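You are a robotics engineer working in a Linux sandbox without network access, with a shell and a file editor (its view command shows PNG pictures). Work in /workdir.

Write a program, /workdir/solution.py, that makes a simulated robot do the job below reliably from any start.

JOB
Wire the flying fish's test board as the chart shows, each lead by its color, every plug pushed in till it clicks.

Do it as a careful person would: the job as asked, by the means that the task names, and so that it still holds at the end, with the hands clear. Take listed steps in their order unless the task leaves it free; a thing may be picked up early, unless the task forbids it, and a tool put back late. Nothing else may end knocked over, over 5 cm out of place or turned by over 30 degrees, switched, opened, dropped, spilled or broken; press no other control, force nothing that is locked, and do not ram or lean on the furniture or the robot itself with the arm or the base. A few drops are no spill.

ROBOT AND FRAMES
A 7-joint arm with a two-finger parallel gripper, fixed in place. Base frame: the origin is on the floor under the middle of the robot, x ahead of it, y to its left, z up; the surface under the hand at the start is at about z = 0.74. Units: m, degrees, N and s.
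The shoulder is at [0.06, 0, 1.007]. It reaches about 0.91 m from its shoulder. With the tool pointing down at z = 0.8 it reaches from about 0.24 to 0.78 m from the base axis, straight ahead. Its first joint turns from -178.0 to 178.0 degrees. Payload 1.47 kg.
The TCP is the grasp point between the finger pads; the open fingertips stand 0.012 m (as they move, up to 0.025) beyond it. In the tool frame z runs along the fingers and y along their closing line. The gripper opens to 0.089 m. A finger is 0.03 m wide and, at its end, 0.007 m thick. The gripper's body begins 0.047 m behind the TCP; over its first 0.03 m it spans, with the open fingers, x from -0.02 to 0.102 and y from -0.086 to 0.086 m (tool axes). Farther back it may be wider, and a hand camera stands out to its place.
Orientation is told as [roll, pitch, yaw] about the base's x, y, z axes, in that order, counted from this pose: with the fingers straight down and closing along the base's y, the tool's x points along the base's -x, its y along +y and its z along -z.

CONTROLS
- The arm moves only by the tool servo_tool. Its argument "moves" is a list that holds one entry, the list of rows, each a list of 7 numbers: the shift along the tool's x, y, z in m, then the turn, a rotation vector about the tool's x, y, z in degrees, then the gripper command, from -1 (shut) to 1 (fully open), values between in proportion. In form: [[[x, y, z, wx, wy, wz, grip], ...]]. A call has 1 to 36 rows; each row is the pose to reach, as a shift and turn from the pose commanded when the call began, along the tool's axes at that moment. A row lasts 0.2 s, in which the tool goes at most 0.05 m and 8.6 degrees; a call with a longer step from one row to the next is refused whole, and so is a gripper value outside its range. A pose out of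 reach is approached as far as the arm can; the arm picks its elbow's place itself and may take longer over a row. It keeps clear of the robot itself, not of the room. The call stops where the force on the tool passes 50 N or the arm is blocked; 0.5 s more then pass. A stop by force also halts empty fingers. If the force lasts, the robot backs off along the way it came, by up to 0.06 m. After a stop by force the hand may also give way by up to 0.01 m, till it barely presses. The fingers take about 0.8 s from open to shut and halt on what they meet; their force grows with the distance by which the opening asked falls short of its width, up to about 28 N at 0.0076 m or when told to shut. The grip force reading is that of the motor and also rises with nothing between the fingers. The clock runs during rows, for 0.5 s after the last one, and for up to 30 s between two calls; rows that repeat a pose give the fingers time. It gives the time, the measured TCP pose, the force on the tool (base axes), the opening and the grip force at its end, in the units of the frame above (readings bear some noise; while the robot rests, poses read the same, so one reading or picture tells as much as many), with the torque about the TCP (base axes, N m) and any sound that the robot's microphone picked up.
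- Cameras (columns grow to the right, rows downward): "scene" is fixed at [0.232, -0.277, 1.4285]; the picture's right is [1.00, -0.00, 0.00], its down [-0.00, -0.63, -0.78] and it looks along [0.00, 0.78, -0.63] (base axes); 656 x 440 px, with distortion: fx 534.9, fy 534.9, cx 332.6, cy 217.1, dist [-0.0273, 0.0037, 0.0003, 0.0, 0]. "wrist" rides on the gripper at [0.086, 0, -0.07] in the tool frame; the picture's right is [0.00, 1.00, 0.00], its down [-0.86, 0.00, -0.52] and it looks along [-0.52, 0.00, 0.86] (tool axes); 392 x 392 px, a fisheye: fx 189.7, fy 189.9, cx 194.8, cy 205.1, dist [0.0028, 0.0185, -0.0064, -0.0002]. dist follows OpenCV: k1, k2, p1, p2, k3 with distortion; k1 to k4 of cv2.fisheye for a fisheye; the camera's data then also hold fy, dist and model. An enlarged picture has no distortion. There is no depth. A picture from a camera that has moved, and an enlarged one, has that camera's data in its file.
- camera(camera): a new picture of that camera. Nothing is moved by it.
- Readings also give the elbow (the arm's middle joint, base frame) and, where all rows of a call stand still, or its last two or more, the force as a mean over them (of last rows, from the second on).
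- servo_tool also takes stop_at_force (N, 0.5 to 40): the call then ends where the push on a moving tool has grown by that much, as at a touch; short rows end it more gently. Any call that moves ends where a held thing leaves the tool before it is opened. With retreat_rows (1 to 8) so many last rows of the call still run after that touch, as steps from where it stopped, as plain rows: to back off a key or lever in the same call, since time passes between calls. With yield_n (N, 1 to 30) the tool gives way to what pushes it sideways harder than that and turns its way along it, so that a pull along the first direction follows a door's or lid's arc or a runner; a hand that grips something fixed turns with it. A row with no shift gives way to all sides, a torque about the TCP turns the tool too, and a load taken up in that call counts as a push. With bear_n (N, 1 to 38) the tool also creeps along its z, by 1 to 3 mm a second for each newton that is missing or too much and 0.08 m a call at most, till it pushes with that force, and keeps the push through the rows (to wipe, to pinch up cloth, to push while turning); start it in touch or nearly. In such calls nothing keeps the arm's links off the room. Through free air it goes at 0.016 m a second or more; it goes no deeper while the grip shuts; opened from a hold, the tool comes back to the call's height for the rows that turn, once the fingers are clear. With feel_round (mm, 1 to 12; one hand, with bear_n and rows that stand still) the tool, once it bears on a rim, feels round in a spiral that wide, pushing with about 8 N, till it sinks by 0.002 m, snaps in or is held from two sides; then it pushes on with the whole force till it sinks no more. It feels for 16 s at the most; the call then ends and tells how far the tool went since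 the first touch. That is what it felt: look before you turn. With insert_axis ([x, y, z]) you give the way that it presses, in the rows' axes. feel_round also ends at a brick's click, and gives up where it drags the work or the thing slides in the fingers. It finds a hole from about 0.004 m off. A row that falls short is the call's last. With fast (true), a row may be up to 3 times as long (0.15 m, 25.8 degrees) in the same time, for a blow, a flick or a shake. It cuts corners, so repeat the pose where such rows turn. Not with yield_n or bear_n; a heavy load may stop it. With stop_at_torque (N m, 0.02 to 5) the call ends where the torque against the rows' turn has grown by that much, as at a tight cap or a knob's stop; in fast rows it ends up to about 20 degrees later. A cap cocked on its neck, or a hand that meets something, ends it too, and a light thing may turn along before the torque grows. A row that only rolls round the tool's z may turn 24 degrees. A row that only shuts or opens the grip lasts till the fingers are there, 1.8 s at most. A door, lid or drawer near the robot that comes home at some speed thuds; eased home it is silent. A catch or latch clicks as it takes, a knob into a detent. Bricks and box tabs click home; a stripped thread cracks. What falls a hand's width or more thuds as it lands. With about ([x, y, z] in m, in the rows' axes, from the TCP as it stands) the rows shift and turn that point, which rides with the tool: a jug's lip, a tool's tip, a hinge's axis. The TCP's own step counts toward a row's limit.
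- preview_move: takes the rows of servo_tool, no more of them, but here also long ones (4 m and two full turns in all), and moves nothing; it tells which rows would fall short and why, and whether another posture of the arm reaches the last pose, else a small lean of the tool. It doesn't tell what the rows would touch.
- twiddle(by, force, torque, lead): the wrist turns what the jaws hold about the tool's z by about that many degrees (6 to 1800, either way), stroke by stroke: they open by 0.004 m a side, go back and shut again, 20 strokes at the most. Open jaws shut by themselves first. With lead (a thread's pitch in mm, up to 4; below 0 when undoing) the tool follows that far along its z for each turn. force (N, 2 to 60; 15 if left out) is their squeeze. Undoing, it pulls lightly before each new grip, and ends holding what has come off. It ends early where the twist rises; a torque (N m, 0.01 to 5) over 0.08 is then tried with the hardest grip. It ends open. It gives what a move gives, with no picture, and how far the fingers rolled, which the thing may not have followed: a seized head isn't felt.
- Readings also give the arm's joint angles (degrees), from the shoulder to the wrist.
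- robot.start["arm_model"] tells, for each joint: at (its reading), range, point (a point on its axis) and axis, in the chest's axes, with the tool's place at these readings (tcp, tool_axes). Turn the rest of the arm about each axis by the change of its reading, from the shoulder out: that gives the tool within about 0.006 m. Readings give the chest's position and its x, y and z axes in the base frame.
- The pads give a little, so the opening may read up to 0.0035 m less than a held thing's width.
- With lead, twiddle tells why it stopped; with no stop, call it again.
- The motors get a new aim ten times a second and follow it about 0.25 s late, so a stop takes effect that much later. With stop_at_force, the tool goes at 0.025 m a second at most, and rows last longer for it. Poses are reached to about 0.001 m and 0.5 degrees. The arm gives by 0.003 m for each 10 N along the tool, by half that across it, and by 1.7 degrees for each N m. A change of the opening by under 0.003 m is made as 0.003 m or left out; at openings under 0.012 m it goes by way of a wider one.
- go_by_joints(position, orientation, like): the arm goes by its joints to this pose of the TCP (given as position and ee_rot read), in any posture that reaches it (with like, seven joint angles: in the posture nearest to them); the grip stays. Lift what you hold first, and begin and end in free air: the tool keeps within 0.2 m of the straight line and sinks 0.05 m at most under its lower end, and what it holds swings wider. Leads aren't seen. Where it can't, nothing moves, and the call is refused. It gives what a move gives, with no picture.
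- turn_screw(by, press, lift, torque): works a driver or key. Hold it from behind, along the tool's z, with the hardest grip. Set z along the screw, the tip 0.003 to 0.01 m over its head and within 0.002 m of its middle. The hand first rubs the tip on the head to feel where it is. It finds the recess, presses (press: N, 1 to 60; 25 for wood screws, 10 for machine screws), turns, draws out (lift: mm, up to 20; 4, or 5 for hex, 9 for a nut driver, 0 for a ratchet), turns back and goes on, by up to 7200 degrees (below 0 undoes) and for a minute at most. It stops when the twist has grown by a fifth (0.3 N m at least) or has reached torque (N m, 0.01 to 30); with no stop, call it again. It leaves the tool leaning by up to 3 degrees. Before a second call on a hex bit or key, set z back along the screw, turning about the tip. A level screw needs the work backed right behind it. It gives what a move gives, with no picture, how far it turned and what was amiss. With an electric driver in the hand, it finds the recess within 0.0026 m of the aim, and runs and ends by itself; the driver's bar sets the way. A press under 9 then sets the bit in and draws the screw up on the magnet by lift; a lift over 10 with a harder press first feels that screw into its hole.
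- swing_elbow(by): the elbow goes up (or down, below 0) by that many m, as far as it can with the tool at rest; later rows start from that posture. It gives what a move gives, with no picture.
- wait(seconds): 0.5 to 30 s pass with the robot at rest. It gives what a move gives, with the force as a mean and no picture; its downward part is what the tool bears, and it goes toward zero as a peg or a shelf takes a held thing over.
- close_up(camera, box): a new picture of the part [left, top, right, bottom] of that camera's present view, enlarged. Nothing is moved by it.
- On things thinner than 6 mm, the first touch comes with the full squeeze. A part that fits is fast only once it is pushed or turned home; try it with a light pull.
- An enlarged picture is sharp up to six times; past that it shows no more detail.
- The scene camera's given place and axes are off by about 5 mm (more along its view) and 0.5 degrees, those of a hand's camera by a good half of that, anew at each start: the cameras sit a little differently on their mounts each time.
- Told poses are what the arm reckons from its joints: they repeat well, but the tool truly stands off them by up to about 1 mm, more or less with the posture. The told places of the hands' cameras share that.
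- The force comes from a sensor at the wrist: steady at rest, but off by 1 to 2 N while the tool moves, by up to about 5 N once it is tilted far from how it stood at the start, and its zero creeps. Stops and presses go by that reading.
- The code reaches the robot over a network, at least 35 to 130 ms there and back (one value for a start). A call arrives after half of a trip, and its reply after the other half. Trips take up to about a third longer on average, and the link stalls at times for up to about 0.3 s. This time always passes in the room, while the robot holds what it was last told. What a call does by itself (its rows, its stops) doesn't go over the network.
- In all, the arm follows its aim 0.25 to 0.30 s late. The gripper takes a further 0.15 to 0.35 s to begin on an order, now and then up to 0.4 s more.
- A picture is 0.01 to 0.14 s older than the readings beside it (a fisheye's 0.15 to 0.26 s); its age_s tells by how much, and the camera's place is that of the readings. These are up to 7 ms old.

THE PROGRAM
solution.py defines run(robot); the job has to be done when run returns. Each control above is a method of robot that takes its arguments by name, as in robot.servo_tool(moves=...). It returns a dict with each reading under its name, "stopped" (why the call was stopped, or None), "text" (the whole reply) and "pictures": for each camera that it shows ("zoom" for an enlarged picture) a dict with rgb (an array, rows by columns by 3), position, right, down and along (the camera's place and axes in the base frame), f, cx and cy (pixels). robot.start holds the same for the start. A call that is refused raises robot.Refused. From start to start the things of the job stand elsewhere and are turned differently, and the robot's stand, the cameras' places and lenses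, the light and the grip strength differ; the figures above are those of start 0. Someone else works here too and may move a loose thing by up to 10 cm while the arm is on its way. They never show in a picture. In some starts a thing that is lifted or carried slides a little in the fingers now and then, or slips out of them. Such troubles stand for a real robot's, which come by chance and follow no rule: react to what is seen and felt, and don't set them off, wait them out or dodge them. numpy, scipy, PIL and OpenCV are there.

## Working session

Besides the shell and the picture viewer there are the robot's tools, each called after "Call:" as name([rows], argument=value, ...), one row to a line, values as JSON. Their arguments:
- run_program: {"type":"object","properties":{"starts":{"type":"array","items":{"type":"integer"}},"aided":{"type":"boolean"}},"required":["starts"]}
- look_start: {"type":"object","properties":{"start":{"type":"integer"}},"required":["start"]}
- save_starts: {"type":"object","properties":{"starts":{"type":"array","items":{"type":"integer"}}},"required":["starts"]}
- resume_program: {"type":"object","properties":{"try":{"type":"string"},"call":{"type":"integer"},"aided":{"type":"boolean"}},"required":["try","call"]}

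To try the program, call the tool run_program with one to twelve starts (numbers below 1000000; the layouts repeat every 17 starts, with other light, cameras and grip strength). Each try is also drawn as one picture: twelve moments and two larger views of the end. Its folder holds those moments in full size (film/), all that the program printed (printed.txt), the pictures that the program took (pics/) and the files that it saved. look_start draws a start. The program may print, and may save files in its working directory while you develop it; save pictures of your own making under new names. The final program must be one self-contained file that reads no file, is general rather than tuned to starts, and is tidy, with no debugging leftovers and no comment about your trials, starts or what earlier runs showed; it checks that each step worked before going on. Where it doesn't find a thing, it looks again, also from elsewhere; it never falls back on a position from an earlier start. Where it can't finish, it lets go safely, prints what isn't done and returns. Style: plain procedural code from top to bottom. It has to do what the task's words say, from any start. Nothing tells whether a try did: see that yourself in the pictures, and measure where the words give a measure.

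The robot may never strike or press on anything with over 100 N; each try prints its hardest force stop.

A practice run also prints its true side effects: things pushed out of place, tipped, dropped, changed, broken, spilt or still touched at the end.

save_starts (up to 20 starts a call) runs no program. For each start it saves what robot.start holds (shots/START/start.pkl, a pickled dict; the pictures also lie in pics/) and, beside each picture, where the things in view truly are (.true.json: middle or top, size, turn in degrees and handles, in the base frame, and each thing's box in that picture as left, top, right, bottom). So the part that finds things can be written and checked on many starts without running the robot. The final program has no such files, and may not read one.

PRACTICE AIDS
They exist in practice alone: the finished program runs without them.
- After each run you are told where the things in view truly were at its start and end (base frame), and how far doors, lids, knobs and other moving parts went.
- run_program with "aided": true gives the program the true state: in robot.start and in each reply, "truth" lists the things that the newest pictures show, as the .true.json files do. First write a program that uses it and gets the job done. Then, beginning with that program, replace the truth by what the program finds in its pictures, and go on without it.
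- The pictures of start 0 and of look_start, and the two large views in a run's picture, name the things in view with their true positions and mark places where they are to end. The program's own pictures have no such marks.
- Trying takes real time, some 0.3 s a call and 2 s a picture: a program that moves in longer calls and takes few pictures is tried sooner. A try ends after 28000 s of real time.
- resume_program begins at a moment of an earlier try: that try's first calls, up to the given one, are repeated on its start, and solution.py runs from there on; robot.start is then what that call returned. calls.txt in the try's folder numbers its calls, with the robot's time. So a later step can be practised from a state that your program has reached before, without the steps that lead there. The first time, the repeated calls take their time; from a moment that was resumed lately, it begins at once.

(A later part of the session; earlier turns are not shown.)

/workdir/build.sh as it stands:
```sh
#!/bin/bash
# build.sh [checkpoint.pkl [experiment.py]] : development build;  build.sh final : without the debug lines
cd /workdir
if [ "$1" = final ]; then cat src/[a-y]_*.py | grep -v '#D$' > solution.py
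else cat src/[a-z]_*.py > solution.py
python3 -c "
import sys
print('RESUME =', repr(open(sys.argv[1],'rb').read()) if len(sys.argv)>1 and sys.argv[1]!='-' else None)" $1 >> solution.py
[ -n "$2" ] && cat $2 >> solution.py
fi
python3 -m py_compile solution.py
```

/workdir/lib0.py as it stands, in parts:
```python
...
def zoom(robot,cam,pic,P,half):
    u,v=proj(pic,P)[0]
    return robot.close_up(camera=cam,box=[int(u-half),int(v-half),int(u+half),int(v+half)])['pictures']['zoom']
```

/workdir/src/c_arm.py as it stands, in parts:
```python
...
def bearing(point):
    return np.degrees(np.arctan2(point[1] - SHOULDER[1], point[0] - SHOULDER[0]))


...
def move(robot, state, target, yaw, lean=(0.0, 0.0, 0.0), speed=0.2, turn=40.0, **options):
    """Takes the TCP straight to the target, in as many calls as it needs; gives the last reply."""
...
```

```bash
cd /workdir && cat src/h_plug.py src/i_drag.py src/j_run.py src/z_debug.py; cat tmp/lg.sh tmp/load.py
```

```text
CARRY_HEIGHT = 0.075        # of the TCP over the table
STIFFNESS = 2500.0          # N/m, a little more than the arm shows at the fingertips
# Where the pin is aimed, one try after another: along the board and up from the socket's middle.
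AIMS = [(0.0, 0.0), (0.0, 0.0), (0.0, 0.0025), (0.0, -0.0025), (0.0025, 0.0), (-0.0025, 0.0)]


def holding(state):
    return 0.009 < state["now"]["grip_width"] < 0.015


def carry(robot, state, target, yaw, lean=(0.0, 0.0, 0.0)):
    """Moves the held plug, stopping if its cable pulls. Tells whether it arrived, still held."""
    reply = move(robot, state, target, yaw, lean, speed=0.05, turn=25.0, stop_at_force=5.0)
    log("   carry stopped", reply["stopped"], reply["ft_force"], reply["grip_width"], reply["position"] - target) if reply["stopped"] or not holding(state) else None  #D
    return holding(state) and np.linalg.norm(reply["position"] - target) < 0.005


def lift_clear(robot, state):
    """Takes the held plug out from under the sockets, then up to the carrying height."""
    board, yaw = state["board"], wrist_yaw(state["now"])
    s, d, h = board_coords(board, state["now"]["position"])
    if d > -0.07 and not carry(robot, state, board_point(board, s, -0.075, h + 0.014), yaw):
        return False
    return carry(robot, state, board_point(board, s, min(d, -0.075), CARRY_HEIGHT), yaw)


def plug_in_hand(robot, state, colour):
    """The held plug's nose and axis in the tool frame, from a close view; None if no such plug shows."""
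    axes, tcp = tool_axes(state["now"]), np.array(state["now"]["position"])
    pic = close_look(robot, state, tcp + box_corners((-0.02, 0.042), (-0.016, 0.016), (0.02,)) @ axes.T)
    left, right = (box_corners((-0.016, 0.016), (side * 0.0075, side * 0.03), (-0.03, TIP + 0.002)) for side in (-1, 1))
    pic["fingers"] = outline(pic, tcp + left @ axes.T) | outline(pic, tcp + right @ axes.T)
    guess = {"colour": colour, "nose": tcp + axes @ NOSE_IN_HAND, "axis": axes[:, 0]}
    plug = fit_plug([pic], guess, np.array([0.012, 0.004, 0.012, 2.0, 35.0]))
    nose, axis = axes.T @ (plug["nose"] - tcp), axes.T @ plug["axis"]
    dump("hand", [pic], plug)  #D
    log("   in hand", nose * 1000, "tip", np.degrees(-np.arcsin(axis[2])), "filled", plug["filled"], "edges", plug["edges"], truth_error(state, plug))  #D
    return (nose, axis) if plug["filled"] > 0.5 and plug["edges"] > 0.25 else None


def press(robot, state, zero, advance, aim=None):
    """One step along the sockets' axis, giving way to any sideways force (or, while free, closing in on the aim).

    Gives the force with which the hand then pushes inward, and the sideways force."""
    inward = heading(state["board"]["angle"] + 90)
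    force = state["now"]["ft_force"] - zero
    free = aim is not None and np.linalg.norm(force) < 1.2
    shift = 0.7 * (aim - state["now"]["position"]) if free else force / STIFFNESS
    shift += (advance - shift @ inward) * inward
    force = servo(robot, state, [[*(shift @ tool_axes(state["now"])), 0.0, 0.0, 0.0]])["ft_force"] - zero
    log("      step", advance * 1000, np.array(board_coords(state["board"], state["now"]["position"])) * 1000, force @ np.c_[heading(state["board"]["angle"]), inward, UP], state["now"].get("heard"))  #D
    return -force @ inward, np.linalg.norm(force - (force @ inward) * inward)


def push_home(robot, state, zero, home):
    """Pushes the held plug in, step by step, till it clicks; then takes the load off. Tells whether it clicked."""
    inward, sideways = heading(state["board"]["angle"] + 90), 0.0
    for _ in range(36):
        push, sideways = press(robot, state, zero, 0.002 if sideways < 4 else 0.0007, home)
        depth = (state["now"]["position"] - home) @ inward
        if "snap" in state["now"]["text"] and depth > -0.005:
            for _ in range(5):
                if max(abs(push), sideways) > 2:
                    push, sideways = press(robot, state, zero, -push / STIFFNESS)
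            return True
        if push > np.interp(depth, (-0.0075, -0.003), (14, 41)) or depth > 0.008 or not holding(state):
            return False
    return False


def pull_out(robot, state, zero, home):
    """Draws the held plug straight back till its pin is clear of the socket. Tells whether it is."""
    inward = heading(state["board"]["angle"] + 90)
    for _ in range(25):
        push, _ = press(robot, state, zero, -0.003)
        if (state["now"]["position"] - home) @ inward < -PIN_LENGTH - 0.003 or push < -38:
            break
    for _ in range(5):
        if abs(push) > 3:
            push, _ = press(robot, state, zero, -push / STIFFNESS)
    return holding(state) and (state["now"]["position"] - home) @ inward < -PIN_LENGTH - 0.001


def seat_plug(robot, state, colour, name):
    """Takes the held plug before its socket, sees how it lies in the fingers and pushes it home. Tells if it clicked."""
    board, socket = state["board"], socket_point(state, name)
    along, inward = heading(board["angle"]), heading(board["angle"] + 90)
    yaw = yaw_in_range(board["angle"] - 90, socket)
    for across, up in AIMS:
        if not carry(robot, state, board_point(board, SOCKETS[name], -0.075, CARRY_HEIGHT), yaw):
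            return False
        held = plug_in_hand(robot, state, colour)
        if held is None:
            return False
        nose = held[0] * [1, 0, 1] - [0, 0, np.median(state["depth errors"] or [0.0])]
        tip = np.degrees(np.arcsin(held[1][2]))
        lean = (0.0, tip if abs(tip) > 2 else 0.0, 0.0)
        axes = upright(yaw, lean)
        expected = socket - axes @ nose
        home = expected + np.mean(state["socket errors"][-3:] or [np.zeros(3)], axis=0) + across * along + up * UP
        if abs(tip) > 20 or clearance(state, home + hand_points(2 * PLUG_RADIUS) @ axes.T) < 0.002:
            return False
        for back, high in ((0.02, 0.006), (PIN_LENGTH + 0.004, 0.0)):
            if not carry(robot, state, home - back * inward + high * UP, yaw, lean):
                return False
        zero = np.array(state["now"]["ft_force"])
        if push_home(robot, state, zero, home):
            error = state["now"]["position"] - expected
            log("   CLICK", name, error @ np.c_[along, inward, UP] * 1000)  #D
            state["socket errors"].append(np.clip(error, -0.002, 0.002))
            return True
        log("   no click", name)  #D
        if not pull_out(robot, state, zero, home):
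            return False
    return False


def crowding(state, colour):
    """How much of the table round each pixel of its view is taken by other leads, or wasn't seen (0 to 1)."""
    view = state["view"]
    taken = np.max([values for other, values in view["maps"].items() if other != colour] + [view["unseen"]], axis=0)
    return cv2.GaussianBlur(taken.astype(np.float32), (0, 0), 18)


def put_down(robot, state, colour):
    """Lays the held plug on a bare spot of the table nearby, and lets go."""
    board, view, yaw = state["board"], state["view"], wrist_yaw(state["now"])
    here = board_coords(board, state["now"]["position"])
    s, d, _ = board_coords(board, view["grid"])
    cost = crowding(state, colour) + 0.3 * np.hypot(s - here[0], d - here[1]) + 10 * (np.abs(d + 0.15) > 0.05)
    spot = view["grid"].reshape(-1, 3)[cost.argmin()]
    log("   put down at", board_coords(board, spot))  #D
    stuck = here[1] > -0.04 and here[2] > SOCKET_HEIGHT
    if holding(state) and not stuck:
        carry(robot, state, board_point(board, here[0], min(here[1], -0.075), here[2]), yaw)
        carry(robot, state, np.append(spot[:2], board["origin"][2] + max(here[2], 0.045)), yaw)
    if holding(state) and not stuck:
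        low = np.append(state["now"]["position"][:2], board["origin"][2] + TIP + 0.001)
        move(robot, state, low, yaw, speed=0.02, stop_at_force=3.0)
    let_go(robot, state)


CABLE_LENGTH = 0.4


def cable_lengths(view, colour, point):
    """How far (m) each pixel of the table's view lies along this lead from the point; infinite off the lead."""
    own = view["maps"][colour] > 0.4
    covered = (np.max(list(view["maps"].values()), axis=0) > 0.4) & (ndimage.distance_transform_edt(~own) < 14)
    path = cv2.dilate((own | covered).astype(np.uint8), np.ones((3, 3), np.uint8))
    reached = (np.linalg.norm((view["grid"] - point)[..., :2], axis=-1) < 0.012).astype(np.uint8)
    lengths = np.where(reached, 0.012, np.inf)
    for step in range(450):
        shape = cv2.getStructuringElement(cv2.MORPH_CROSS if step % 2 else cv2.MORPH_RECT, (3, 3))
        reached = cv2.dilate(reached, shape) & path
        lengths[(reached > 0) & np.isinf(lengths)] = 0.013 + 0.001 * step
    return np.where(own, lengths, np.inf)


def far_end(view, colour, point):
    """The last that shows of this lead, going along it from the point (with none, from its thickest part)."""
    grid = view["grid"].reshape(-1, 3)
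    point = grid[cv2.blur(view["maps"][colour], (15, 15)).argmax()] if point is None else point
    return grid[np.nan_to_num(cable_lengths(view, colour, point), posinf=0.0).argmax()]


def plan_pinch(state, colour, end):
    """Where to pinch this lead's cable: a straight, bare stretch not far along it from that end. None if there is none."""
    board, view = state["board"], state["view"]
    lengths, everything = cable_lengths(view, colour, end), np.max(list(view["maps"].values()), axis=0)
    others = np.max([values for other, values in view["maps"].items() if other != colour], axis=0)
    angles = np.arange(0, 180, 10)
    costs = np.array([bar_sums(view["maps"][colour], angle, [(-15, 15, 0, 1, -1.0)])
                      + bar_sums(everything, angle, [(-18, 18, 5, 20, 12.0)])
                      + bar_sums(others, angle, [(-18, 18, 0, 6, 6.0)]) for angle in angles])
    cost = costs.min(0) + 4 * np.abs(lengths - 0.06)
    cost += 10 * ((lengths < 0.03) | (board_coords(board, view["grid"])[1] < -0.245))
    for spot in state["pinched"]:
        cost += 0.7 * (np.linalg.norm((view["grid"] - spot)[..., :2], axis=-1) < 0.02)
    for j, i in zip(*np.unravel_index(np.argsort(cost, axis=None)[:1500:3], cost.shape)):
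        landing = np.append(view["grid"][j, i, :2], board["origin"][2] + TIP)
        yaw = bearing(landing) - 270 + (board["angle"] + angles[costs[:, j, i].argmin()] - bearing(landing) + 90) % 180
        if cost[j, i] < 3 and clearance(state, landing + hand_points(0.018) @ upright(yaw).T) > 0.003:
            return {"yaw": yaw, "lean": (0.0, 0.0, 0.0), "opening": 0.018, "landing": landing, "flat": True,
                    "length": lengths[j, i], "cost": cost[j, i]}
    return None


def drag_goal(state, colour, end, plan):
    """Where to take the pinched cable so that the plug, trailing behind it, comes to lie in the open."""
    board, view = state["board"], state["view"]
    goals = view["grid"][::10, ::10]
    back = (end - goals) * [1, 1, 0]
    way = np.linalg.norm(back, axis=-1) + 1e-6
    rests = goals + back * (0.9 * plan["length"] / way)[..., None]
    cost = 8 * np.nan_to_num(sample(view, rests, crowding(state, colour)), nan=1.0)
    cost += 2 * np.linalg.norm(goals - plan["landing"], axis=-1) + 30 * np.maximum(0, plan["length"] + 0.06 - way)
    cost += 30 * np.maximum(0, np.abs(board_coords(board, rests)[1] + 0.155) - 0.055)
    s, d, _ = board_coords(board, goals)
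    cost += 10 * ((np.abs(d + 0.165) > 0.08) | (np.abs(s - 0.08) > 0.42))
    for name in next(set(sockets) for each, *sockets in CHART if each == colour) & state["seated"]:
        span = np.linalg.norm(goals - socket_point(state, name, -0.05), axis=-1)
        cost += 60 * np.maximum(0, span + plan["length"] + 0.06 - CABLE_LENGTH)
    return goals.reshape(-1, 3)[cost.argmin()]


def drag_lead(robot, state, colour, end):
    """Pinches a lead's cable and pulls the plug at this end out into the open. Tells whether it could be pinched."""
    plan = plan_pinch(state, colour, end)
    if plan is None:
        return False
    goal, landing = drag_goal(state, colour, end, plan), plan["landing"]
    log("   drag", colour, board_coords(state["board"], landing), "to", board_coords(state["board"], goal), {k: plan[k] for k in ("yaw", "length", "cost")})  #D
    state["pinched"].append(landing)
    travel(robot, state, landing, plan["yaw"])
    pinched = lower_fingers(robot, state, plan) < 0.005 and set_opening(robot, state, 0.0)["grip_width"] < 0.006
    log("   pinched", pinched, state["now"]["grip_width"])  #D
    if pinched:
        yaw = plan["yaw"] + yaw_in_range(plan["yaw"], goal) - (bearing(goal) - 180 + wrap(plan["yaw"] - bearing(goal) + 180))
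        for place in (landing, goal):
            move(robot, state, np.append(place[:2], landing[2] + 0.018), yaw, speed=0.05, stop_at_force=4.0)
        log("   dragged", state["now"]["stopped"], state["now"]["grip_width"], state["now"]["ft_force"])  #D
        low = np.append(state["now"]["position"][:2], landing[2] + 0.004)
        move(robot, state, low, yaw, speed=0.025, stop_at_force=3.0)
    let_go(robot, state)
    return pinched


TANGLED = 45.0      # a grip that costs more isn't tried: the lead is dragged clear first


def choose(state, loose):
    """The plug to take next, its socket and what its grip costs.

    Uncovered plugs go first, then begun leads and plugs near the board; none is seated over a loose one if that can wait."""
    board, options = state["board"], []
    for plug in loose:
        plan = plan_grip(state, state["view"], plug)
        failures = sum(np.linalg.norm(spot - plug["nose"]) < 0.012 for spot in state["failed"])
        plug["cost"] = min(TANGLED + 1, (plan["cost"] if plan else np.inf) + 30 * failures) + 10 * failures
    for colour, *sockets in CHART:
        free = [name for name in sockets if name not in state["seated"]]
        plugs = [plug for plug in loose if plug["colour"] == colour]
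        foreign = [board_coords(board, plug["nose"] - 0.013 * plug["axis"]) for plug in loose if plug["colour"] != colour]
        buried = sum(abs(s - SOCKETS[name]) < 0.035 and d > -0.1 for s, d, _ in foreign for name in free)
        for plug in plugs:
            s, d, _ = board_coords(board, plug["nose"])
            cost = plug["cost"] - 150 * d - 25 * (len(free) == 1) + 15 * buried
            name = min(free, key=lambda name: abs(SOCKETS[name] - s))
            for other in [other for other in plugs if other is not plug and "socket" not in plug]:
                on_left = np.cross(plug["axis"] + other["axis"], plug["nose"] - other["nose"])[2] > 0
                name = free[0 if on_left else 1]
                cost += 0.4 * other["cost"] + 1000 * ("socket" in other)
                cost += 150 * max(0.0, np.linalg.norm(other["nose"] - socket_point(state, name)) - 0.25)
            log("   option", colour, name, (s, d), "score", plug["score"], "grip", plug["cost"], "cost", cost)  #D
            options.append((cost, len(options), plug, name))
    return min(options)[2:]


def wire_plug(robot, state, plug, name):
    """Takes one plug to its socket. Tells whether it clicked in; the hand ends empty either way."""
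    colour, table = plug["colour"], state["board"]["origin"][2]
    found = inspect_plug(robot, state, plug)
    plan = found and plan_grip(state, found[1], found[0])
    log("   plan", plan and dict({k: v for k, v in plan.items() if k in ("cost", "yaw", "lean", "opening", "flat")}, off=plug_frame(found[0]["axis"]) @ (plan["landing"] - plan["place"])))  #D
    if not plan or plan["cost"] > TANGLED:
        return False
    plug, zero = found[0], np.array(state["now"]["ft_force"])
    if not grip_plug(robot, state, plan):
        let_go(robot, state)
        return False
    if "socket" in plug:
        home = state["now"]["position"] + socket_point(state, plug["socket"]) - plug["nose"]
        pull_out(robot, state, zero, home)
    elif plan["cost"] < 3 and plan["flat"] and len(state["depth errors"]) < 3:
        held = plug_in_hand(robot, state, colour)
        error = held and held[0][2] - (state["now"]["position"][2] - table - PLUG_RADIUS)
        state["depth errors"] += [error] * bool(held and abs(error) < 0.004)
    if lift_clear(robot, state) and seat_plug(robot, state, colour, name):
        let_go(robot, state)
        return True
    put_down(robot, state, colour)
    return False


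def uncover_plug(robot, state):
    """Drags at a lead whose plug doesn't show. Tells whether there was one to pinch."""
    for colour, *sockets in CHART:
        seated = [name for name in sockets if name in state["seated"]]
        if len(seated) < 2:
            start = socket_point(state, seated[0], -0.045) if seated else None
            if drag_lead(robot, state, colour, far_end(state["view"], colour, start)):
                return True
    return False


def wire_board(robot, state):
    """Looks the table over and wires one plug after another, till all sit or nothing more can be done."""
    for _ in range(45):
        checkpoint(state)  #D
        loose = survey(robot, state, STATIONS)
        if len(state["seated"]) == len(SOCKETS):
            return
        loose = loose or survey(robot, state, WIDER_STATIONS)
        if not loose:
            if not uncover_plug(robot, state):
                return
            continue
        plug, name = choose(state, loose)
        log("TAKE", plug["colour"], name, plug["cost"])  #D
        if plug["cost"] > TANGLED and "socket" not in plug:
            if drag_lead(robot, state, plug["colour"], plug["nose"] - 0.026 * plug["axis"]):
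                continue
        if wire_plug(robot, state, plug, name):
            state["seated"].add(name)
            state["vacant"].clear()
        else:
            log("   FAILED")  #D
            state["failed"].append(plug["nose"])


def run(robot):
    start = robot.start
    start = start if "wrist" in start.get("pictures", {}) else robot.camera(camera="wrist")  #D
    axes, camera = tool_axes(start), start["pictures"]["wrist"]
    mount = dict(camera, position=axes.T @ (camera["position"] - start["position"]),
                 **{name: axes.T @ camera[name] for name in ("right", "down", "along")})
    state = {"now": start, "opening": 0.0, "mount": mount, "board": {"origin": 0.74 * UP}, "seated": set(),
             "vacant": set(), "failed": [], "pinched": [], "depth errors": [], "socket errors": []}
    begin(robot, state)  #D
    try:
        if locate_board(robot, state):
            wire_board(robot, state)
    except robot.Refused as refusal:
        print("A call was refused:", refusal)
        let_go(robot, state)
    missing = [name for name in SOCKETS if name not in state["seated"]]
    print("Not done: no plug in " + ", ".join(missing) + "." if missing else "All ten plugs are in.")
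    finish(state)  #D


import pickle, os
DBG = {"n": 0, "calls": 0, "f": None}
def fmt(v):
    if isinstance(v, dict): return "{" + ", ".join(k + ":" + fmt(x) for k, x in v.items()) + "}"
    if isinstance(v, (list, tuple, np.ndarray)): return "[" + " ".join(fmt(x) for x in v) + "]"
    if isinstance(v, (float, np.floating)): return ("%.4f" if abs(v) < 0.7 else "%.3f" if abs(v) < 2 else "%.1f") % v
    return str(v)
def log(*a):
    DBG["f"].write("%5.0f c%-4d" % (DBG["state"]["now"]["time"], DBG["calls"]) + " ".join(fmt(x) for x in a) + "\n"); DBG["f"].flush()
def slim(pic): return {k: v for k, v in pic.items() if k != "maps"}
def dump(tag, pics, plug):
    DBG["n"] += 1
    st = DBG["state"]
    pickle.dump({"pics": [slim(p) for p in pics], "plug": {k: v for k, v in plug.items() if k != "pic"}, "time": st["now"]["time"],
                 "state": {k: st[k] for k in ("board", "table tint", "seated", "error")}, "now": {k: v for k, v in st["now"].items() if k != "pictures"}},
                open("d%03d_%s.pkl" % (DBG["n"], tag), "wb"))
def truth_error(state, plug):
    T = [t for t in DBG.get("truth", []) if t["name"] == plug["colour"] + " plug"]
    if not T: return ""
    m = plug["nose"] - 0.014 * plug["axis"]; t = min(T, key=lambda t: np.linalg.norm(t["centre"] - m))
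    return "err " + fmt(plug_frame(plug["axis"]) @ (m - t["centre"])) + " tilt %s" % t["tilt"]
def begin(robot, state):
    DBG["f"] = open("log.txt", "w"); DBG["state"] = state
    for name in ("servo_tool", "camera", "close_up", "wait", "preview_move", "go_by_joints"):
        def wrapped(*a, _f=getattr(robot, name), **k):
            r = _f(*a, **k); DBG["calls"] += 1
            if r.get("truth"): DBG["truth"] = r["truth"]
            if r.get("heard") and r["heard"] != "snap": log("   HEARD", r["heard"])
            if r.get("stopped") and "as much as was asked" not in r["stopped"]: log("   STOPPED", r["stopped"])
            return r
        setattr(robot, name, wrapped)
    if RESUME:
        saved = pickle.loads(RESUME); state.update(saved); DBG["calls"] = saved["calls"] + 1
def checkpoint(state):
    pickle.dump(dict({k: v for k, v in state.items() if k not in ("now", "view", "mount")}, calls=DBG["calls"]), open("cp%d.pkl" % DBG["calls"], "wb"))
    log("checkpoint")
def finish(state):
    checkpoint(state); print("failed attempts", len(state["failed"]), "drags", len(state["pinched"]))
#!/bin/bash
grep -v -e option -e ' step ' -e checkpoint runs/$1/log.txt | sed 's/stopped in row \([0-9]*\): the force on the tool changed by as much as was asked; the commanded pose now lies on the row.s line, as far along as the tool got/TOUCH\1/' | cut -c1-${2:-200}
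import pickle,sys,glob,json,time
sys.path.append('tmp')
from mont import mont
exec(''.join(open(f).read() for f in sorted(glob.glob('src/[a-y]_*.py'))))
np.set_printoptions(suppress=True,linewidth=200)
def log(*a): pass
def dump(*a): pass
COL={'red':(255,0,0),'yellow':(255,255,0),'blue':(0,80,255),'green':(0,200,0),'black':(255,255,255)}
def painted(p): return np.clip(sum(p['maps'][c][...,None]*np.array(v) for c,v in COL.items()),0,255).astype(np.uint8)
def bright(a): return np.clip(a*(190/np.percentile(a,90)),0,255).astype(np.uint8)
def overlay(q,f,size=240,maps=False,half=0.035):
    c=project(q,f['nose']-0.014*f['axis'])[0]; k=size/(2*half*q['f']/((f['nose']-q['position'])@q['along']))
    M=np.array([[k,0,size/2-k*c[0]],[0,k,size/2-k*c[1]]])
    im=cv2.warpAffine(painted(q) if maps else bright(q['rgb']),M,(size,size))
    pts,_=plug_outline(f,q['position'])
    for u,v in ((project(q,f['nose']+pts)-c)*k+size/2).round().astype(int): cv2.circle(im,(int(u),int(v)),1,(0,255,255),-1)
    return im
def terr(d,f):
    T=[t for t in d['now'].get('truth',[]) if t['name']==f['colour']+' plug']
    if not T: return None
    m=f['nose']-0.014*f['axis']; t=min(T,key=lambda t:np.linalg.norm(t['centre']-m))
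    return (plug_frame(f['axis'])@(m-t['centre'])*1000).round(1), round(wrap(np.degrees(np.arctan2(f['axis'][1],f['axis'][0]))-t['yaw']-90),1), round(np.degrees(np.arcsin(f['axis'][2])),1), t['tilt']
```

```bash
cd /workdir && cat tmp/t13.py; ls runs/014_start4 | head -50; tmp/lg.sh 014_start4 220 | grep -v -e found -e 'socket [A-Z 0-9]* True' | head -90
```

```text
exec(open('tmp/load.py').read())
for run in ('014_start4','014_start11'):
  for fn in sorted(glob.glob('runs/%s/d*.pkl'%run))[:22]:
    d=pickle.load(open(fn,'rb')); n=d['now']
    print(fn[-16:],n['time'],n['position'],n['ee_rot'],n['joint angles'],n['elbow'])
calls.txt
cp107.pkl
cp125.pkl
cp143.pkl
cp161.pkl
cp179.pkl
cp196.pkl
cp233.pkl
cp405.pkl
cp430.pkl
cp456.pkl
cp47.pkl
cp482.pkl
cp500.pkl
cp526.pkl
cp544.pkl
cp569.pkl
cp68.pkl
d001_survey.pkl
d002_inspect.pkl
d003_survey.pkl
d004_inspect.pkl
d005_hand.pkl
d006_hand.pkl
d007_survey.pkl
d008_survey.pkl
d009_survey.pkl
d010_inspect.pkl
d011_survey.pkl
d012_inspect.pkl
d013_survey.pkl
d014_survey.pkl
d015_inspect.pkl
d016_hand.pkl
d017_survey.pkl
d018_inspect.pkl
d019_hand.pkl
d020_hand.pkl
d021_hand.pkl
d022_hand.pkl
d023_hand.pkl
d024_survey.pkl
d025_inspect.pkl
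d026_hand.pkl
d027_survey.pkl
d028_inspect.pkl
d029_hand.pkl
d030_hand.pkl
d031_survey.pkl
d032_inspect.pkl
    5 c3   board {origin:[0.4863 0.5150 0.740], angle:-45.4} 0.792
   34 c28  table 0.740
   53 c47  calibrated {origin:[0.4814 0.5169 0.740], angle:-45.0} [0.0001 0.0002 -0.0002 -0.0023 0.0076 0.0021] 43 10
   62 c53  TAKE red BATTERY 2.2
   70 c57     fit red [-0.0742 -0.1389 0.0072] [0.974 -0.1582 -0.1607] score 1.450 filled 1.000 [0.3219 0.2269] err [-0.0014 -0.0007 0.0033] tilt 90
   70 c57     plan {cost:1.946, yaw:-189.2, lean:[0 -9.2 0.0000], opening:0.0220, flat:False, off:[0.0000 0.0000 0.0000]}
   83 c66     down [-0.0023 -0.0100 0.0398] False [-0.3000 0.1000 -0.1000]
   85 c68     FAILED
   92 c74  TAKE green LAMP 0.4659
  101 c78     fit green [0.3456 -0.0859 0.0053] [0.5434 -0.839 -0.0219] score 1.443 filled 1.000 [0.4332 0.2516] err [-0.0010 0.0010 -0.0005] tilt 90
  101 c78     plan {cost:0.1516, yaw:-237.1, lean:[0 0.0000 0.0000], opening:0.0220, flat:True, off:[0.0000 0.0000 0.0000]}
  107 c82     down [0.0000 -0.0006 0.0001] True [-0.6000 0.1000 0.3000]
  108 c83     width 0.0123 [-0.2000 0.1000 -0.2000]
  108 c84     in hand [21.5 -1.006 16.8] tip 0.5193 filled 1.000 edges 0.3022 err [-0.0007 0.0010 0.0020] tilt 90
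  117 c88     in hand [20.3 0.877 19.5] tip -0.845 filled 1.000 edges 0.4979 err [-0.0011 0.0003 -0.0005] tilt 91
  133 c105    CLICK LAMP [-1.589 -0.817 -2.6]
  143 c114 TAKE green RECEIVER 3 46.0
  143 c114    drag green [0.3030 -0.0850 0.0250] to [0.3400 -0.2400 0.0060] {yaw:-195.0, length:0.0890, cost:-0.844}
  157 c119    down [-0.0004 0.0003 0.0004] True [-0.5000 0.2000 0.4000]
  159 c120    pinched True 0.0021
  162 c122    dragged TOUCH3 0.0021 [1.900 0.6000 -0.3000]
  174 c132 TAKE green RECEIVER 3 46.0
  174 c132    drag green [0.2420 -0.0520 0.0250] to [0.2500 -0.2400 0.0060] {yaw:-175.0, length:0.0820, cost:-0.898}
  188 c137    down [0.0002 -0.0002 0.0003] True [-0.3000 0.3000 0.4000]
  189 c138    pinched True 0.0029
  199 c140    dragged TOUCH19 0.0025 [0.5000 0.3000 0.2000]
  211 c150 TAKE black RECEIVER PWR 0.0000
  218 c154    fit black [-0.1601 -0.1182 0.0106] [-0.6529 0.748 0.1212] score 1.407 filled 1.000 [0.4567 0.2776] err [-0.0015 -0.0008 0.0031] tilt 90
  218 c154    plan {cost:0.0000, yaw:-48.9, lean:[0 7.0 0.0000], opening:0.0220, flat:True, off:[0.0000 0.0000 0.0000]}
  224 c159    down [0.0063 -0.0701 0.0846] False [-0.4000 0.3000 0.0000]
  226 c161    FAILED
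  233 c167 TAKE green RECEIVER 3 46.0
  233 c167    drag green [0.2470 -0.2100 0.0250] to [0.1300 -0.1600 0.0060] {yaw:-185.0, length:0.0910, cost:-0.794}
  246 c172    down [0.0002 0.0003 0.0078] True [-0.5000 0.4000 -0.1000]
  246 c172    pinched False 0.0181
  252 c179    fit green [0.3031 -0.1033 0.0030] [0.874 0.4865 0.0025] score 1.425 filled 1.000 [0.3095 0.1905] err [-0.0008 0.0001 -0.0030] tilt 90
  252 c179    plan {cost:116.1, yaw:-150.9, lean:[0 0.0000 0.0000], opening:0.0195, flat:True, off:[-0.0320 -0.0012 0.0001]}
  252 c179    FAILED
  259 c185 TAKE green RECEIVER 3 56.0
  259 c185    drag green [0.2460 -0.2100 0.0250] to [0.1300 -0.1600 0.0060] {yaw:-185.0, length:0.0910, cost:-0.0877}
  274 c190    down [0.0005 0.0005 0.0001] True [-0.3000 0.1000 0.4000]
  275 c191    pinched True 0.0029
  280 c193    dragged TOUCH6 0.0029 [2.7 0.3000 -0.1000]
  292 c203 TAKE yellow POD 12.0
  302 c207    fit yellow [0.2456 -0.1760 0.0050] [-0.957 -0.2884 -0.0194] score 1.377 filled 1.000 [0.4531 0.2474] err [-0.0023 -0.0012 -0.0008] tilt 90
  302 c207    plan {cost:12.3, yaw:16.8, lean:[0 0.0000 0.0000], opening:0.0195, flat:True, off:[0.0180 0.0012 0.0003]}
  309 c211    down [0.0001 -0.0000 -0.0003] True [-0.4000 0.4000 0.700]
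  312 c213    slid [-0.0005 0.0004 -0.0002] False [-0.3000 0.5000 -0.1000]
  313 c214    width 0.0123 [-0.2000 0.5000 -0.1000]
  324 c218    in hand [23.3 1.015 18.9] tip -0.2332 filled 1.000 edges 0.5853 err [-0.0001 0.0003 0.0001] tilt 90
  336 c231    CLICK POD [-0.904 -0.4464 -1.653]
  345 c239 TAKE green RECEIVER 3 0.0000
  357 c244    fit green [0.3133 -0.1533 0.0073] [-0.740 -0.6712 -0.0375] score 1.431 filled 1.000 [0.4202 0.2289] err [-0.0030 -0.0005 0.0017] tilt 89
  357 c244    plan {cost:0.0000, yaw:-317.8, lean:[0 0.0000 0.0000], opening:0.0220, flat:True, off:[0.0000 0.0000 0.0000]}
  364 c248    down [0.0005 -0.0003 0.0006] True [-0.3000 0.4000 0.5000]
  365 c249    width 0.0123 [0.0000 0.4000 0.0000]
  365 c250    in hand [21.8 -0.2949 16.8] tip 1.169 filled 1.000 edges 0.4062 err [-0.0021 -0.0009 0.0026] tilt 89
  378 c254    in hand [23.7 0.932 17.7] tip 0.4114 filled 1.000 edges 0.5085 err [0.0000 0.0003 0.0014] tilt 89
  412 c292    no click RECEIVER 3
  419 c299    in hand [23.5 0.900 17.6] tip 0.6603 filled 1.000 edges 0.4896 err [-0.0002 -0.0001 0.0007] tilt 90
  452 c337    no click RECEIVER 3
  459 c344    in hand [23.6 0.929 17.9] tip 0.6266 filled 1.000 edges 0.4856 err [0.0000 0.0003 0.0005] tilt 90
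  493 c382    no click RECEIVER 3
  500 c389    in hand [22.9 0.805 19.3] tip -2.5 filled 1.000 edges 0.4674 err [-0.0006 -0.0002 -0.0003] tilt 88
  513 c403    CLICK RECEIVER 3 [-1.396 -1.355 -3.5]
  523 c411 TAKE yellow RECEIVER 1 0.0000
  532 c415    fit yellow [0.2718 -0.2053 0.0088] [-0.977 0.2107 -0.0291] score 1.449 filled 1.000 [0.3955 0.2353] err [-0.0016 -0.0020 0.0031] tilt 90
  532 c415    plan {cost:0.0000, yaw:-12.2, lean:[0 0.0000 0.0000], opening:0.0220, flat:False, off:[0.0000 0.0000 0.0000]}
  539 c419    down [0.0000 -0.0004 0.0002] False [-0.5000 0.0000 -0.2000]
  540 c420    width 0.0123 [-0.5000 -0.1000 -0.2000]
  556 c424    in hand [22.9 0.737 22.6] tip -1.601 filled 1.000 edges 0.5518 err [-0.0015 -0.0002 -0.0013] tilt 90
  557 c425    put down at [0.0660 -0.1000 0.0060]
  567 c430    FAILED
  574 c437 TAKE yellow RECEIVER 1 0.0000
  582 c441    fit yellow [0.0498 -0.0869 0.0049] [-0.1059 0.994 -0.0281] score 1.449 filled 1.000 [0.4145 0.2338] err [-0.0009 -0.0026 -0.0008] tilt 90
  582 c441    plan {cost:0.0000, yaw:-83.9, lean:[0 0.0000 0.0000], opening:0.0220, flat:True, off:[0.0000 0.0000 0.0000]}
  589 c445    down [0.0005 0.0003 -0.0002] True [-0.5000 0.0000 -0.1000]
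  590 c446    width 0.0123 [-0.4000 0.0000 -0.4000]
  590 c447    in hand [24.6 1.799 12.6] tip 6.7 filled 1.000 edges 0.3458 err [0.0038 -0.0008 0.0040] tilt 90
  596 c450    in hand [21.8 0.907 18.9] tip -0.954 filled 1.000 edges 0.4303 err [-0.0004 0.0001 -0.0002] tilt 90
  597 c451    put down at [0.0660 -0.1000 0.0060]
  607 c456    FAILED
  614 c463 TAKE yellow RECEIVER 1 40.0
  621 c467    fit yellow [0.0512 -0.0868 0.0063] [-0.0739 0.997 -0.0343] score 1.451 filled 1.000 [0.4052 0.2414] err [-0.0018 -0.0021 0.0007] tilt 90
  621 c467    plan {cost:0.0000, yaw:-85.8, lean:[0 0.0000 0.0000], opening:0.0220, flat:True, off:[0.0000 0.0000 0.0000]}
  628 c471    down [-0.0003 -0.0000 -0.0002] True [-0.4000 0.1000 -0.3000]
  630 c472    width 0.0123 [-0.4000 0.1000 -0.700]
  630 c473    in hand [24.5 1.768 14.2] tip 4.8 filled 1.000 edges 0.3742 err [0.0023 -0.0014 0.0032] tilt 90
  636 c476    in hand [23.2 1.158 17.8] tip 0.4494 filled 1.000 edges 0.4703 err [0.0006 -0.0003 0.0009] tilt 90
  637 c477    put down at [0.0650 -0.1000 0.0060]
```

```bash
cd /workdir && python3 - <<'E'
import pickle,numpy as np
np.set_printoptions(suppress=True,precision=3,linewidth=200)
for k in range(17):
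    s=pickle.load(open(f'shots/{k}/start.pkl','rb'))
    print(k,np.array(s['position']),np.array(s['ee_rot']),np.array(s['joint angles']),np.array(s['elbow']), s['chest position'])
s=pickle.load(open(f'shots/4/start.pkl','rb'))
print(s.keys()); print(s['arm_model'])
E
head -40 runs/014_start4/calls.txt | cut -c1-200
```

```text
0 [0.25  0.398 1.067] [0.1 0.1 0. ] [  63.5   -7.5    0.9  108.6    0.2   78.9 -115.7] [0.065 0.013 1.304] [-0.0, -0.0001, 1.007]
1 [0.441 0.301 0.983] [0. 0. 0.] [  33.5    2.5    4.9  111.4   -0.2   66.1 -141.5] [0.112 0.04  1.297] [0.0001, 0.0, 1.0069]
2 [0.365 0.285 1.087] [0. 0. 0.] [  41.3  -11.8    1.5  109.7    0.3   82.1 -137.3] [ 0.053 -0.005  1.305] [-0.0, 0.0001, 1.0069]
3 [0.307 0.374 1.072] [0. 0. 0.] [  55.5   -6.     1.   106.3    0.1   79.8 -123.5] [0.071 0.018 1.304] [-0.0, 0.0001, 1.0072]
4 [ 0.412 -0.027  1.074] [-0.2  0.1  0. ] [  73.1  -49.7  -49.4  120.1  -35.7   96.2 -148.2] [ 0.04  -0.204  1.223] [0.0001, -0.0001, 1.0071]
5 [-0.005  0.397  1.027] [0.  0.  0.1] [ 98.5 -14.7   0.8 122.3   0.2  72.4 -80.9] [ 0.063 -0.023  1.304] [-0.0, 0.0001, 1.0069]
6 [0.406 0.222 1.076] [0. 0. 0.] [  49.2  -13.6  -14.5  112.9   -3.4   80.4 -144.3] [ 0.057 -0.023  1.304] [0.0001, 0.0, 1.007]
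7 [0.316 0.42  1.03 ] [0. 0. 0.] [  58.3    2.6    0.3  103.5    0.    74.  -121.4] [0.094 0.056 1.297] [0.0001, 0.0001, 1.0071]
8 [0.21  0.315 1.008] [-0.1 -0.3  0.1] [  64.8  -24.9    0.   134.3   -0.3   70.6 -115.2] [ 0.028 -0.069  1.295] [0.0001, -0.0001, 1.0069]
9 [0.091 0.375 1.025] [0. 0. 0.] [ 84.3 -19.8   0.8 127.2   0.3  72.6 -95.1] [ 0.054 -0.049  1.3  ] [0.0001, 0.0, 1.0071]
10 [0.386 0.153 0.99 ] [0.1 0.  0. ] [  71.3  -29.7  -39.3  134.3  -19.4   70.5 -137.4] [ 0.056 -0.115  1.282] [-0.0, -0.0001, 1.0072]
11 [0.38  0.164 1.044] [-0.1 -0.1 -0.1] [  59.5  -26.4  -26.2  126.7  -11.7   77.6 -141.5] [ 0.035 -0.088  1.29 ] [-0.0001, 0.0001, 1.0069]
12 [0.206 0.423 0.987] [0.1 0.  0. ] [  68.5   -5.1    2.4  119.2    0.3   65.7 -109.2] [0.068 0.025 1.303] [0.0, -0.0001, 1.007]
13 [-0.053  0.453  0.982] [0. 0. 0.] [103.2  -1.1   0.8 115.6   0.   65.5 -75.9] [0.049 0.046 1.301] [-0.0003, -0.0001, 1.007]
14 [0.372 0.122 0.995] [-0.1  0.   0. ] [  67.1  -35.8  -37.3  137.2  -21.7   73.7 -138.2] [ 0.036 -0.139  1.269] [0.0001, -0.0001, 1.0069]
15 [0.414 0.337 1.019] [0. 0. 0.] [  41.9    2.1    1.7  105.9   -0.1   72.  -136.4] [0.106 0.043 1.298] [-0.0001, -0.0002, 1.0072]
16 [0.377 0.118 1.092] [0. 0. 0.] [  71.4  -36.   -35.6  121.1  -20.    89.5 -138.4] [ 0.045 -0.14   1.269] [-0.0, -0.0, 1.0071]
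dict_keys(['stopped', 'text', 'time', 'position', 'ee_rot', 'ft_force', 'ft_torque', 'grip_width', 'finger_force', 'joint angles', 'elbow', 'chest position', 'chest axes', 'pictures', 'arm_model'])
{'at': [73.13, -49.68, -49.43, 120.1, -35.69, 96.18, -148.2], 'range': [[-175.0, 175.0], [-116.0, 118.0], [-175.0, 175.0], [-3.0, 181.0], [-175.0, 175.0], [-95.0, 178.0], [-175.0, 175.0]], 'point': [[0.06, 0.0, 0.0], [0.06, 0.0, 0.0], [-0.0048, -0.2138, 0.1896], [0.0398, -0.2042, 0.2156], [0.3475, -0.0666, 0.3141], [0.3475, -0.0666, 0.3141], [0.4119, -0.0269, 0.2168]], 'axis': [[0.0, 0.0, 1.0], [-0.957, 0.2901, 0.0], [-0.2212, -0.7296, 0.6471], [-0.4798, 0.6591, 0.5791], [0.8455, 0.5237, 0.1044], [-0.5265, 0.8502, -0.0013], [-0.0022, -0.0028, -1.0]], 'slides': [False, False, False, False, False, False, False], 'tcp': [0.4116, -0.0273, 0.067], 'tool_axes': [[-1.0, 0.0005, 0.0022], [0.0005, 1.0, -0.0028], [-0.0022, -0.0028, -1.0]]}
1 0.1 s camera
2 4.7 s servo_tool
3 4.7 s camera
4 6.0 s servo_tool
5 7.6 s servo_tool
6 9.2 s servo_tool
7 10.7 s servo_tool
8 11.9 s servo_tool
9 13.1 s servo_tool
10 14.3 s servo_tool
11 15.6 s servo_tool
12 16.8 s servo_tool
13 18.0 s servo_tool
14 19.3 s servo_tool
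15 20.5 s servo_tool
16 21.5 s servo_tool
17 22.5 s servo_tool
18 23.5 s servo_tool
19 24.6 s servo_tool
20 25.6 s servo_tool
21 26.6 s servo_tool
22 27.6 s servo_tool
23 28.7 s servo_tool
24 29.7 s servo_tool
25 30.7 s servo_tool
26 31.7 s servo_tool
27 32.8 s servo_tool
28 33.8 s servo_tool
29 34.6 s servo_tool
30 34.7 s camera
31 36.2 s servo_tool
32 36.3 s camera
33 38.7 s servo_tool
34 38.8 s camera
35 40.8 s servo_tool
36 40.9 s camera
37 42.7 s servo_tool
38 42.8 s camera
39 44.2 s servo_tool
40 44.2 s camera
```

```bash
cd /workdir && cat > tmp/x1.py <<'E'

def run(robot):
    start = robot.start
    state = {"now": start, "opening": 0.0}
    def show(tag):
        n = state["now"]; print(tag, "t%.1f" % n["time"], np.round(n["position"],3), np.round(n["ee_rot"],1), "bearing %.0f" % bearing(n["position"]), np.round(n["joint angles"]), np.round(n["elbow"],3))
    def swing(by=0.3):
        r = robot.swing_elbow(by=by); state["now"] = r; show("swing"); print(r["text"][:200].split("\n")[0], r["stopped"])
    show("start"); swing()
    P = np.array([0.40, 0.42, 0.90])
    move(robot, state, P, -135); show("mv")
    swing()
    for yaw in (-30, 30, -135, -220, -300, -135, 30, -300, -135):
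        move(robot, state, P, yaw); show("yaw %d" % yaw)
    swing()
    for Q in ([0.25,0.55,0.8],[0.62,0.15,0.8],[0.25,0.55,0.8],[0.62,0.15,0.8], [0.3,0.3,0.8]):
        move(robot, state, Q, -135); show("mv")
    move(robot, state, P, -135)
    a = robot.close_up(camera="wrist", box=[130,100,260,230])
    robot.wait(seconds=1.0)
    b = robot.close_up(camera="wrist", box=[130,100,260,230])
    g = lambda r: r["pictures"]["zoom"]["rgb"].astype(np.float32).mean(2)
    print("shift", cv2.phaseCorrelate(g(a), g(b)), a["pictures"]["zoom"]["f"], a["position"], b["position"], a["ee_rot"], b["ee_rot"], a["pictures"]["zoom"].get("age_s"), np.subtract(a["pictures"]["zoom"]["position"],b["pictures"]["zoom"]["position"]))
    move(robot, state, P + [0.05,0.05,0], -100)
    a = robot.close_up(camera="wrist", box=[130,100,260,230])
    robot.wait(seconds=1.0)
    b = robot.close_up(camera="wrist", box=[130,100,260,230])
    print("shift", cv2.phaseCorrelate(g(a), g(b)), a["pictures"]["zoom"]["f"], a["position"], b["position"], a["ee_rot"], b["ee_rot"], a["pictures"]["zoom"].get("age_s"), np.subtract(a["pictures"]["zoom"]["position"],b["pictures"]["zoom"]["position"]))
    state["now"] = robot.go_by_joints(position=[0.4,0.42,0.95], orientation=[0,0,-135+360], like=[50,10,0,100,0,70,5]); show("joints"); print(state["now"]["text"][:300])
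    state["now"] = robot.go_by_joints(position=[0.4,0.42,0.95], orientation=[0,0,30], like=[50,10,0,100,0,70,-160]); show("joints")
    state["now"] = robot.go_by_joints(position=[0.4,0.42,0.95], orientation=[0,0,60], like=[50,10,0,100,0,70,170]); show("joints")
E
./build.sh - tmp/x1.py
```

```text
(no output)
```

Call:
run_program(starts=[4])

```text
start 4: the program crashed; ended at 72 s after 28 calls; force stops 0; side effects: none; picture: runs/015_start4/film.png
truly, at the start (base frame, m): red lead middle [0.221, 0.491, 0.743]; red plug middle [0.306, 0.422, 0.746], turned -103.0 degrees; red plug middle [0.318, 0.474, 0.746], turned -103.0 degrees; black lead middle [0.341, 0.445, 0.743]; black plug middle [0.25, 0.503, 0.746], turned 39.0 degrees; black plug middle [0.292, 0.537, 0.746], turned 39.0 degrees; yellow lead middle [0.643, 0.238, 0.743]; yellow plug middle [0.543, 0.274, 0.746], turned 55.0 degrees; yellow plug middle [0.574, 0.319, 0.746], turned 55.0 degrees; blue lead middle [0.366, 0.38, 0.753]; blue plug middle [0.348, 0.351, 0.746], turned -167.0 degrees; blue plug middle [0.4, 0.364, 0.746], turned -167.0 degrees; green lead middle [0.612, 0.312, 0.743]; green plug middle [0.657, 0.222, 0.746], turned -147.0 degrees; green plug middle [0.703, 0.251, 0.746], turned -147.0 degrees
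truly, at the end (base frame, m): red lead middle [0.221, 0.491, 0.743]; red plug middle [0.306, 0.422, 0.746], turned -103.0 degrees; red plug middle [0.318, 0.474, 0.746], turned -103.0 degrees; black lead middle [0.341, 0.445, 0.743]; black plug middle [0.25, 0.503, 0.746], turned 39.0 degrees; black plug middle [0.292, 0.537, 0.746], turned 39.0 degrees; yellow lead middle [0.643, 0.238, 0.743]; yellow plug middle [0.543, 0.274, 0.746], turned 55.0 degrees; yellow plug middle [0.574, 0.319, 0.746], turned 55.0 degrees; blue lead middle [0.366, 0.38, 0.753]; blue plug middle [0.348, 0.351, 0.746], turned -167.0 degrees; blue plug middle [0.4, 0.364, 0.746], turned -167.0 degrees; green lead middle [0.612, 0.312, 0.743]; green plug middle [0.657, 0.222, 0.746], turned -147.0 degrees; green plug middle [0.703, 0.251, 0.746], turned -147.0 degrees; wiring chart middle [0.797, 0.587, 0.873], turned -35.0 degrees
51 [ 26.  19.  28. 107. -10.  57. -92.] [0.174 0.083 1.269]
yaw 30 t12.7 [0.4  0.42 0.9 ] [ 0.3  0.1 30.1] bearing 51 [  18.   21.   37.  106.  -14.   58. -149.] [0.186 0.074 1.266]
yaw -135 t18.4 [0.401 0.42  0.9  ] [ 0.000e+00  1.000e-01 -1.346e+02] bearing 51 [ 38.  18.  15. 107.  -5.  56.   9.] [0.16  0.094 1.271]
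yaw -220 t21.4 [0.399 0.42  0.9  ] [-1.000e-01  2.000e-01  1.399e+02] bearing 51 [ 47.  17.   5. 107.  -2.  56.  93.] [0.15  0.102 1.272]
yaw -300 t24.2 [0.4  0.42 0.9 ] [ 0.  -0.1 59.9] bearing 51 [ 58.  17.  -7. 107.   3.  56. 169.] [0.138 0.111 1.272]
yaw -135 t29.9 [0.4  0.42 0.9 ] [-1.00e-01 -1.00e-01 -1.35e+02] bearing 51 [ 38.  18.  14. 106.  -5.  57.   9.] [0.16  0.095 1.271]
yaw 30 t35.5 [0.401 0.42  0.9  ] [ 0.  -0.1 29.7] bearing 51 [  20.   20.   35.  106.  -14.   58. -149.] [0.184 0.076 1.267]
yaw -300 t46.2 [0.4   0.42  0.899] [ 0.   0.  59.9] bearing 51 [ 56.  17.  -5. 107.   2.  56. 170.] [0.141 0.11  1.272]
yaw -135 t52.0 [0.4   0.42  0.901] [  -0.3    0.3 -135.1] bearing 51 [ 39.  17.  13. 107.  -4.  56.   9.] [0.158 0.095 1.272]
swing t52.9 [0.4   0.42  0.901] [  -0.3    0.3 -135.1] bearing 51 [ 39.  17.  13. 107.  -4.  56.   9.] [0.158 0.095 1.272]
time: 52.9 None
mv t55.1 [0.249 0.549 0.799] [  -0.2   -0.2 -134.8] bearing 71 [ 57.  34.  16. 100. -11.  47.  33.] [0.159 0.18  1.222]
mv t58.7 [0.621 0.15  0.803] [   0.2   -0.2 -134.7] bearing 15 [ 10.  32.   6. 101.  -5.  47. -27.] [0.257 0.04  1.226]
mv t62.5 [0.251 0.552 0.799] [ 2.000e-01  1.000e-01 -1.353e+02] bearing 71 [ 58.  34.  15. 100. -11.  48.  34.] [0.157 0.183 1.221]
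mv t66.3 [0.621 0.15  0.798] [-1.000e-01  1.000e-01 -1.348e+02] bearing 15 [ 10.  33.   5. 101.  -4.  46. -28.] [0.259 0.041 1.225]
mv t68.9 [0.299 0.301 0.801] [   0.     0.  -134.9] bearing 51 [ 31.   2.  20. 146.  -1.  32.   7.] [0.102 0.046 1.298]
Traceback (most recent call last):
  File "solution.py", line 1100, in run
    print("shift", cv2.phaseCorrelate(g(a), g(b)), a["pictures"]["zoom"]["f"], a["position"], b["position"], a["ee_rot"], b["ee_rot"], a["pictures"]["zoom"].get("age_s"), np.subtract(a["pictures"]["zoom"]["position"],b["pictures"]["zoom"]["position"]))
                                                                               ~^^^^^^^^^^^^
KeyError: 'position'
```

```bash
cd /workdir && head -16 runs/015_start4/printed.txt; ls runs/015_start4/pics; cat runs/015_start4/pics/*zoom.json | head -60; python3 - <<'E'
import cv2,glob,numpy as np
f=sorted(glob.glob('/workdir/runs/015_start4/pics/*zoom.png'))
g=[cv2.imread(x,0).astype(np.float32) for x in f]
print(cv2.phaseCorrelate(g[0],g[1],cv2.createHanningWindow(g[0].shape[::-1],cv2.CV_32F)))
E
```

```text
start t0.0 [ 0.412 -0.027  1.074] [-0.2  0.1  0. ] bearing -4 [  73.  -50.  -49.  120.  -36.   96. -148.] [ 0.04  -0.204  1.223]
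swing t1.5 [ 0.412 -0.027  1.074] [-0.1  0.2  0. ] bearing -4 [  29.  -28.  -26.  123.  -12.   83. -172.] [-0.011 -0.067  1.288]
time: 1.5 None
mv t5.8 [0.4   0.42  0.899] [ 4.000e-01 -1.000e-01 -1.351e+02] bearing 51 [ 40.  18.  13. 106.  -5.  57.  10.] [0.159 0.096 1.271]
swing t6.7 [0.4   0.42  0.899] [   0.4    0.  -135.1] bearing 51 [ 39.  18.  13. 106.  -5.  57.  10.] [0.158 0.096 1.271]
time: 6.7 None
yaw -30 t10.3 [0.4  0.42 0.9 ] [  0.2   0.2 -29.9] bearing 51 [ 26.  19.  28. 107. -10.  57. -92.] [0.174 0.083 1.269]
yaw 30 t12.7 [0.4  0.42 0.9 ] [ 0.3  0.1 30.1] bearing 51 [  18.   21.   37.  106.  -14.   58. -149.] [0.186 0.074 1.266]
yaw -135 t18.4 [0.401 0.42  0.9  ] [ 0.000e+00  1.000e-01 -1.346e+02] bearing 51 [ 38.  18.  15. 107.  -5.  56.   9.] [0.16  0.094 1.271]
yaw -220 t21.4 [0.399 0.42  0.9  ] [-1.000e-01  2.000e-01  1.399e+02] bearing 51 [ 47.  17.   5. 107.  -2.  56.  93.] [0.15  0.102 1.272]
yaw -300 t24.2 [0.4  0.42 0.9 ] [ 0.  -0.1 59.9] bearing 51 [ 58.  17.  -7. 107.   3.  56. 169.] [0.138 0.111 1.272]
yaw -135 t29.9 [0.4  0.42 0.9 ] [-1.00e-01 -1.00e-01 -1.35e+02] bearing 51 [ 38.  18.  14. 106.  -5.  57.   9.] [0.16  0.095 1.271]
yaw 30 t35.5 [0.401 0.42  0.9  ] [ 0.  -0.1 29.7] bearing 51 [  20.   20.   35.  106.  -14.   58. -149.] [0.184 0.076 1.267]
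yaw -300 t46.2 [0.4   0.42  0.899] [ 0.   0.  59.9] bearing 51 [ 56.  17.  -5. 107.   2.  56. 170.] [0.141 0.11  1.272]
yaw -135 t52.0 [0.4   0.42  0.901] [  -0.3    0.3 -135.1] bearing 51 [ 39.  17.  13. 107.  -4.  56.   9.] [0.158 0.095 1.272]
swing t52.9 [0.4   0.42  0.901] [  -0.3    0.3 -135.1] bearing 51 [ 39.  17.  13. 107.  -4.  56.   9.] [0.158 0.095 1.272]
000_scene.json
000_scene.png
000_wrist.json
000_wrist.png
036_zoom.json
036_zoom.png
039_zoom.json
039_zoom.png
{"position": [0.4641, 0.4801, 0.9689], "right": [0.7014, -0.7128, -0.0007], "down": [-0.6093, -0.6, 0.5183], "along": [-0.3699, -0.3631, -0.8552], "f": 491.5, "cx": 195.1, "cy": 320.3, "age_s": 0.206}{"position": [0.464, 0.4799, 0.9692], "right": [0.7015, -0.7127, -0.0007], "down": [-0.6096, -0.6006, 0.5173], "along": [-0.3692, -0.3625, -0.8558], "f": 491.5, "cx": 195.1, "cy": 320.3, "age_s": 0.217}((0.11940994359048318, -0.503884633101336), 1.031134616279602)
```

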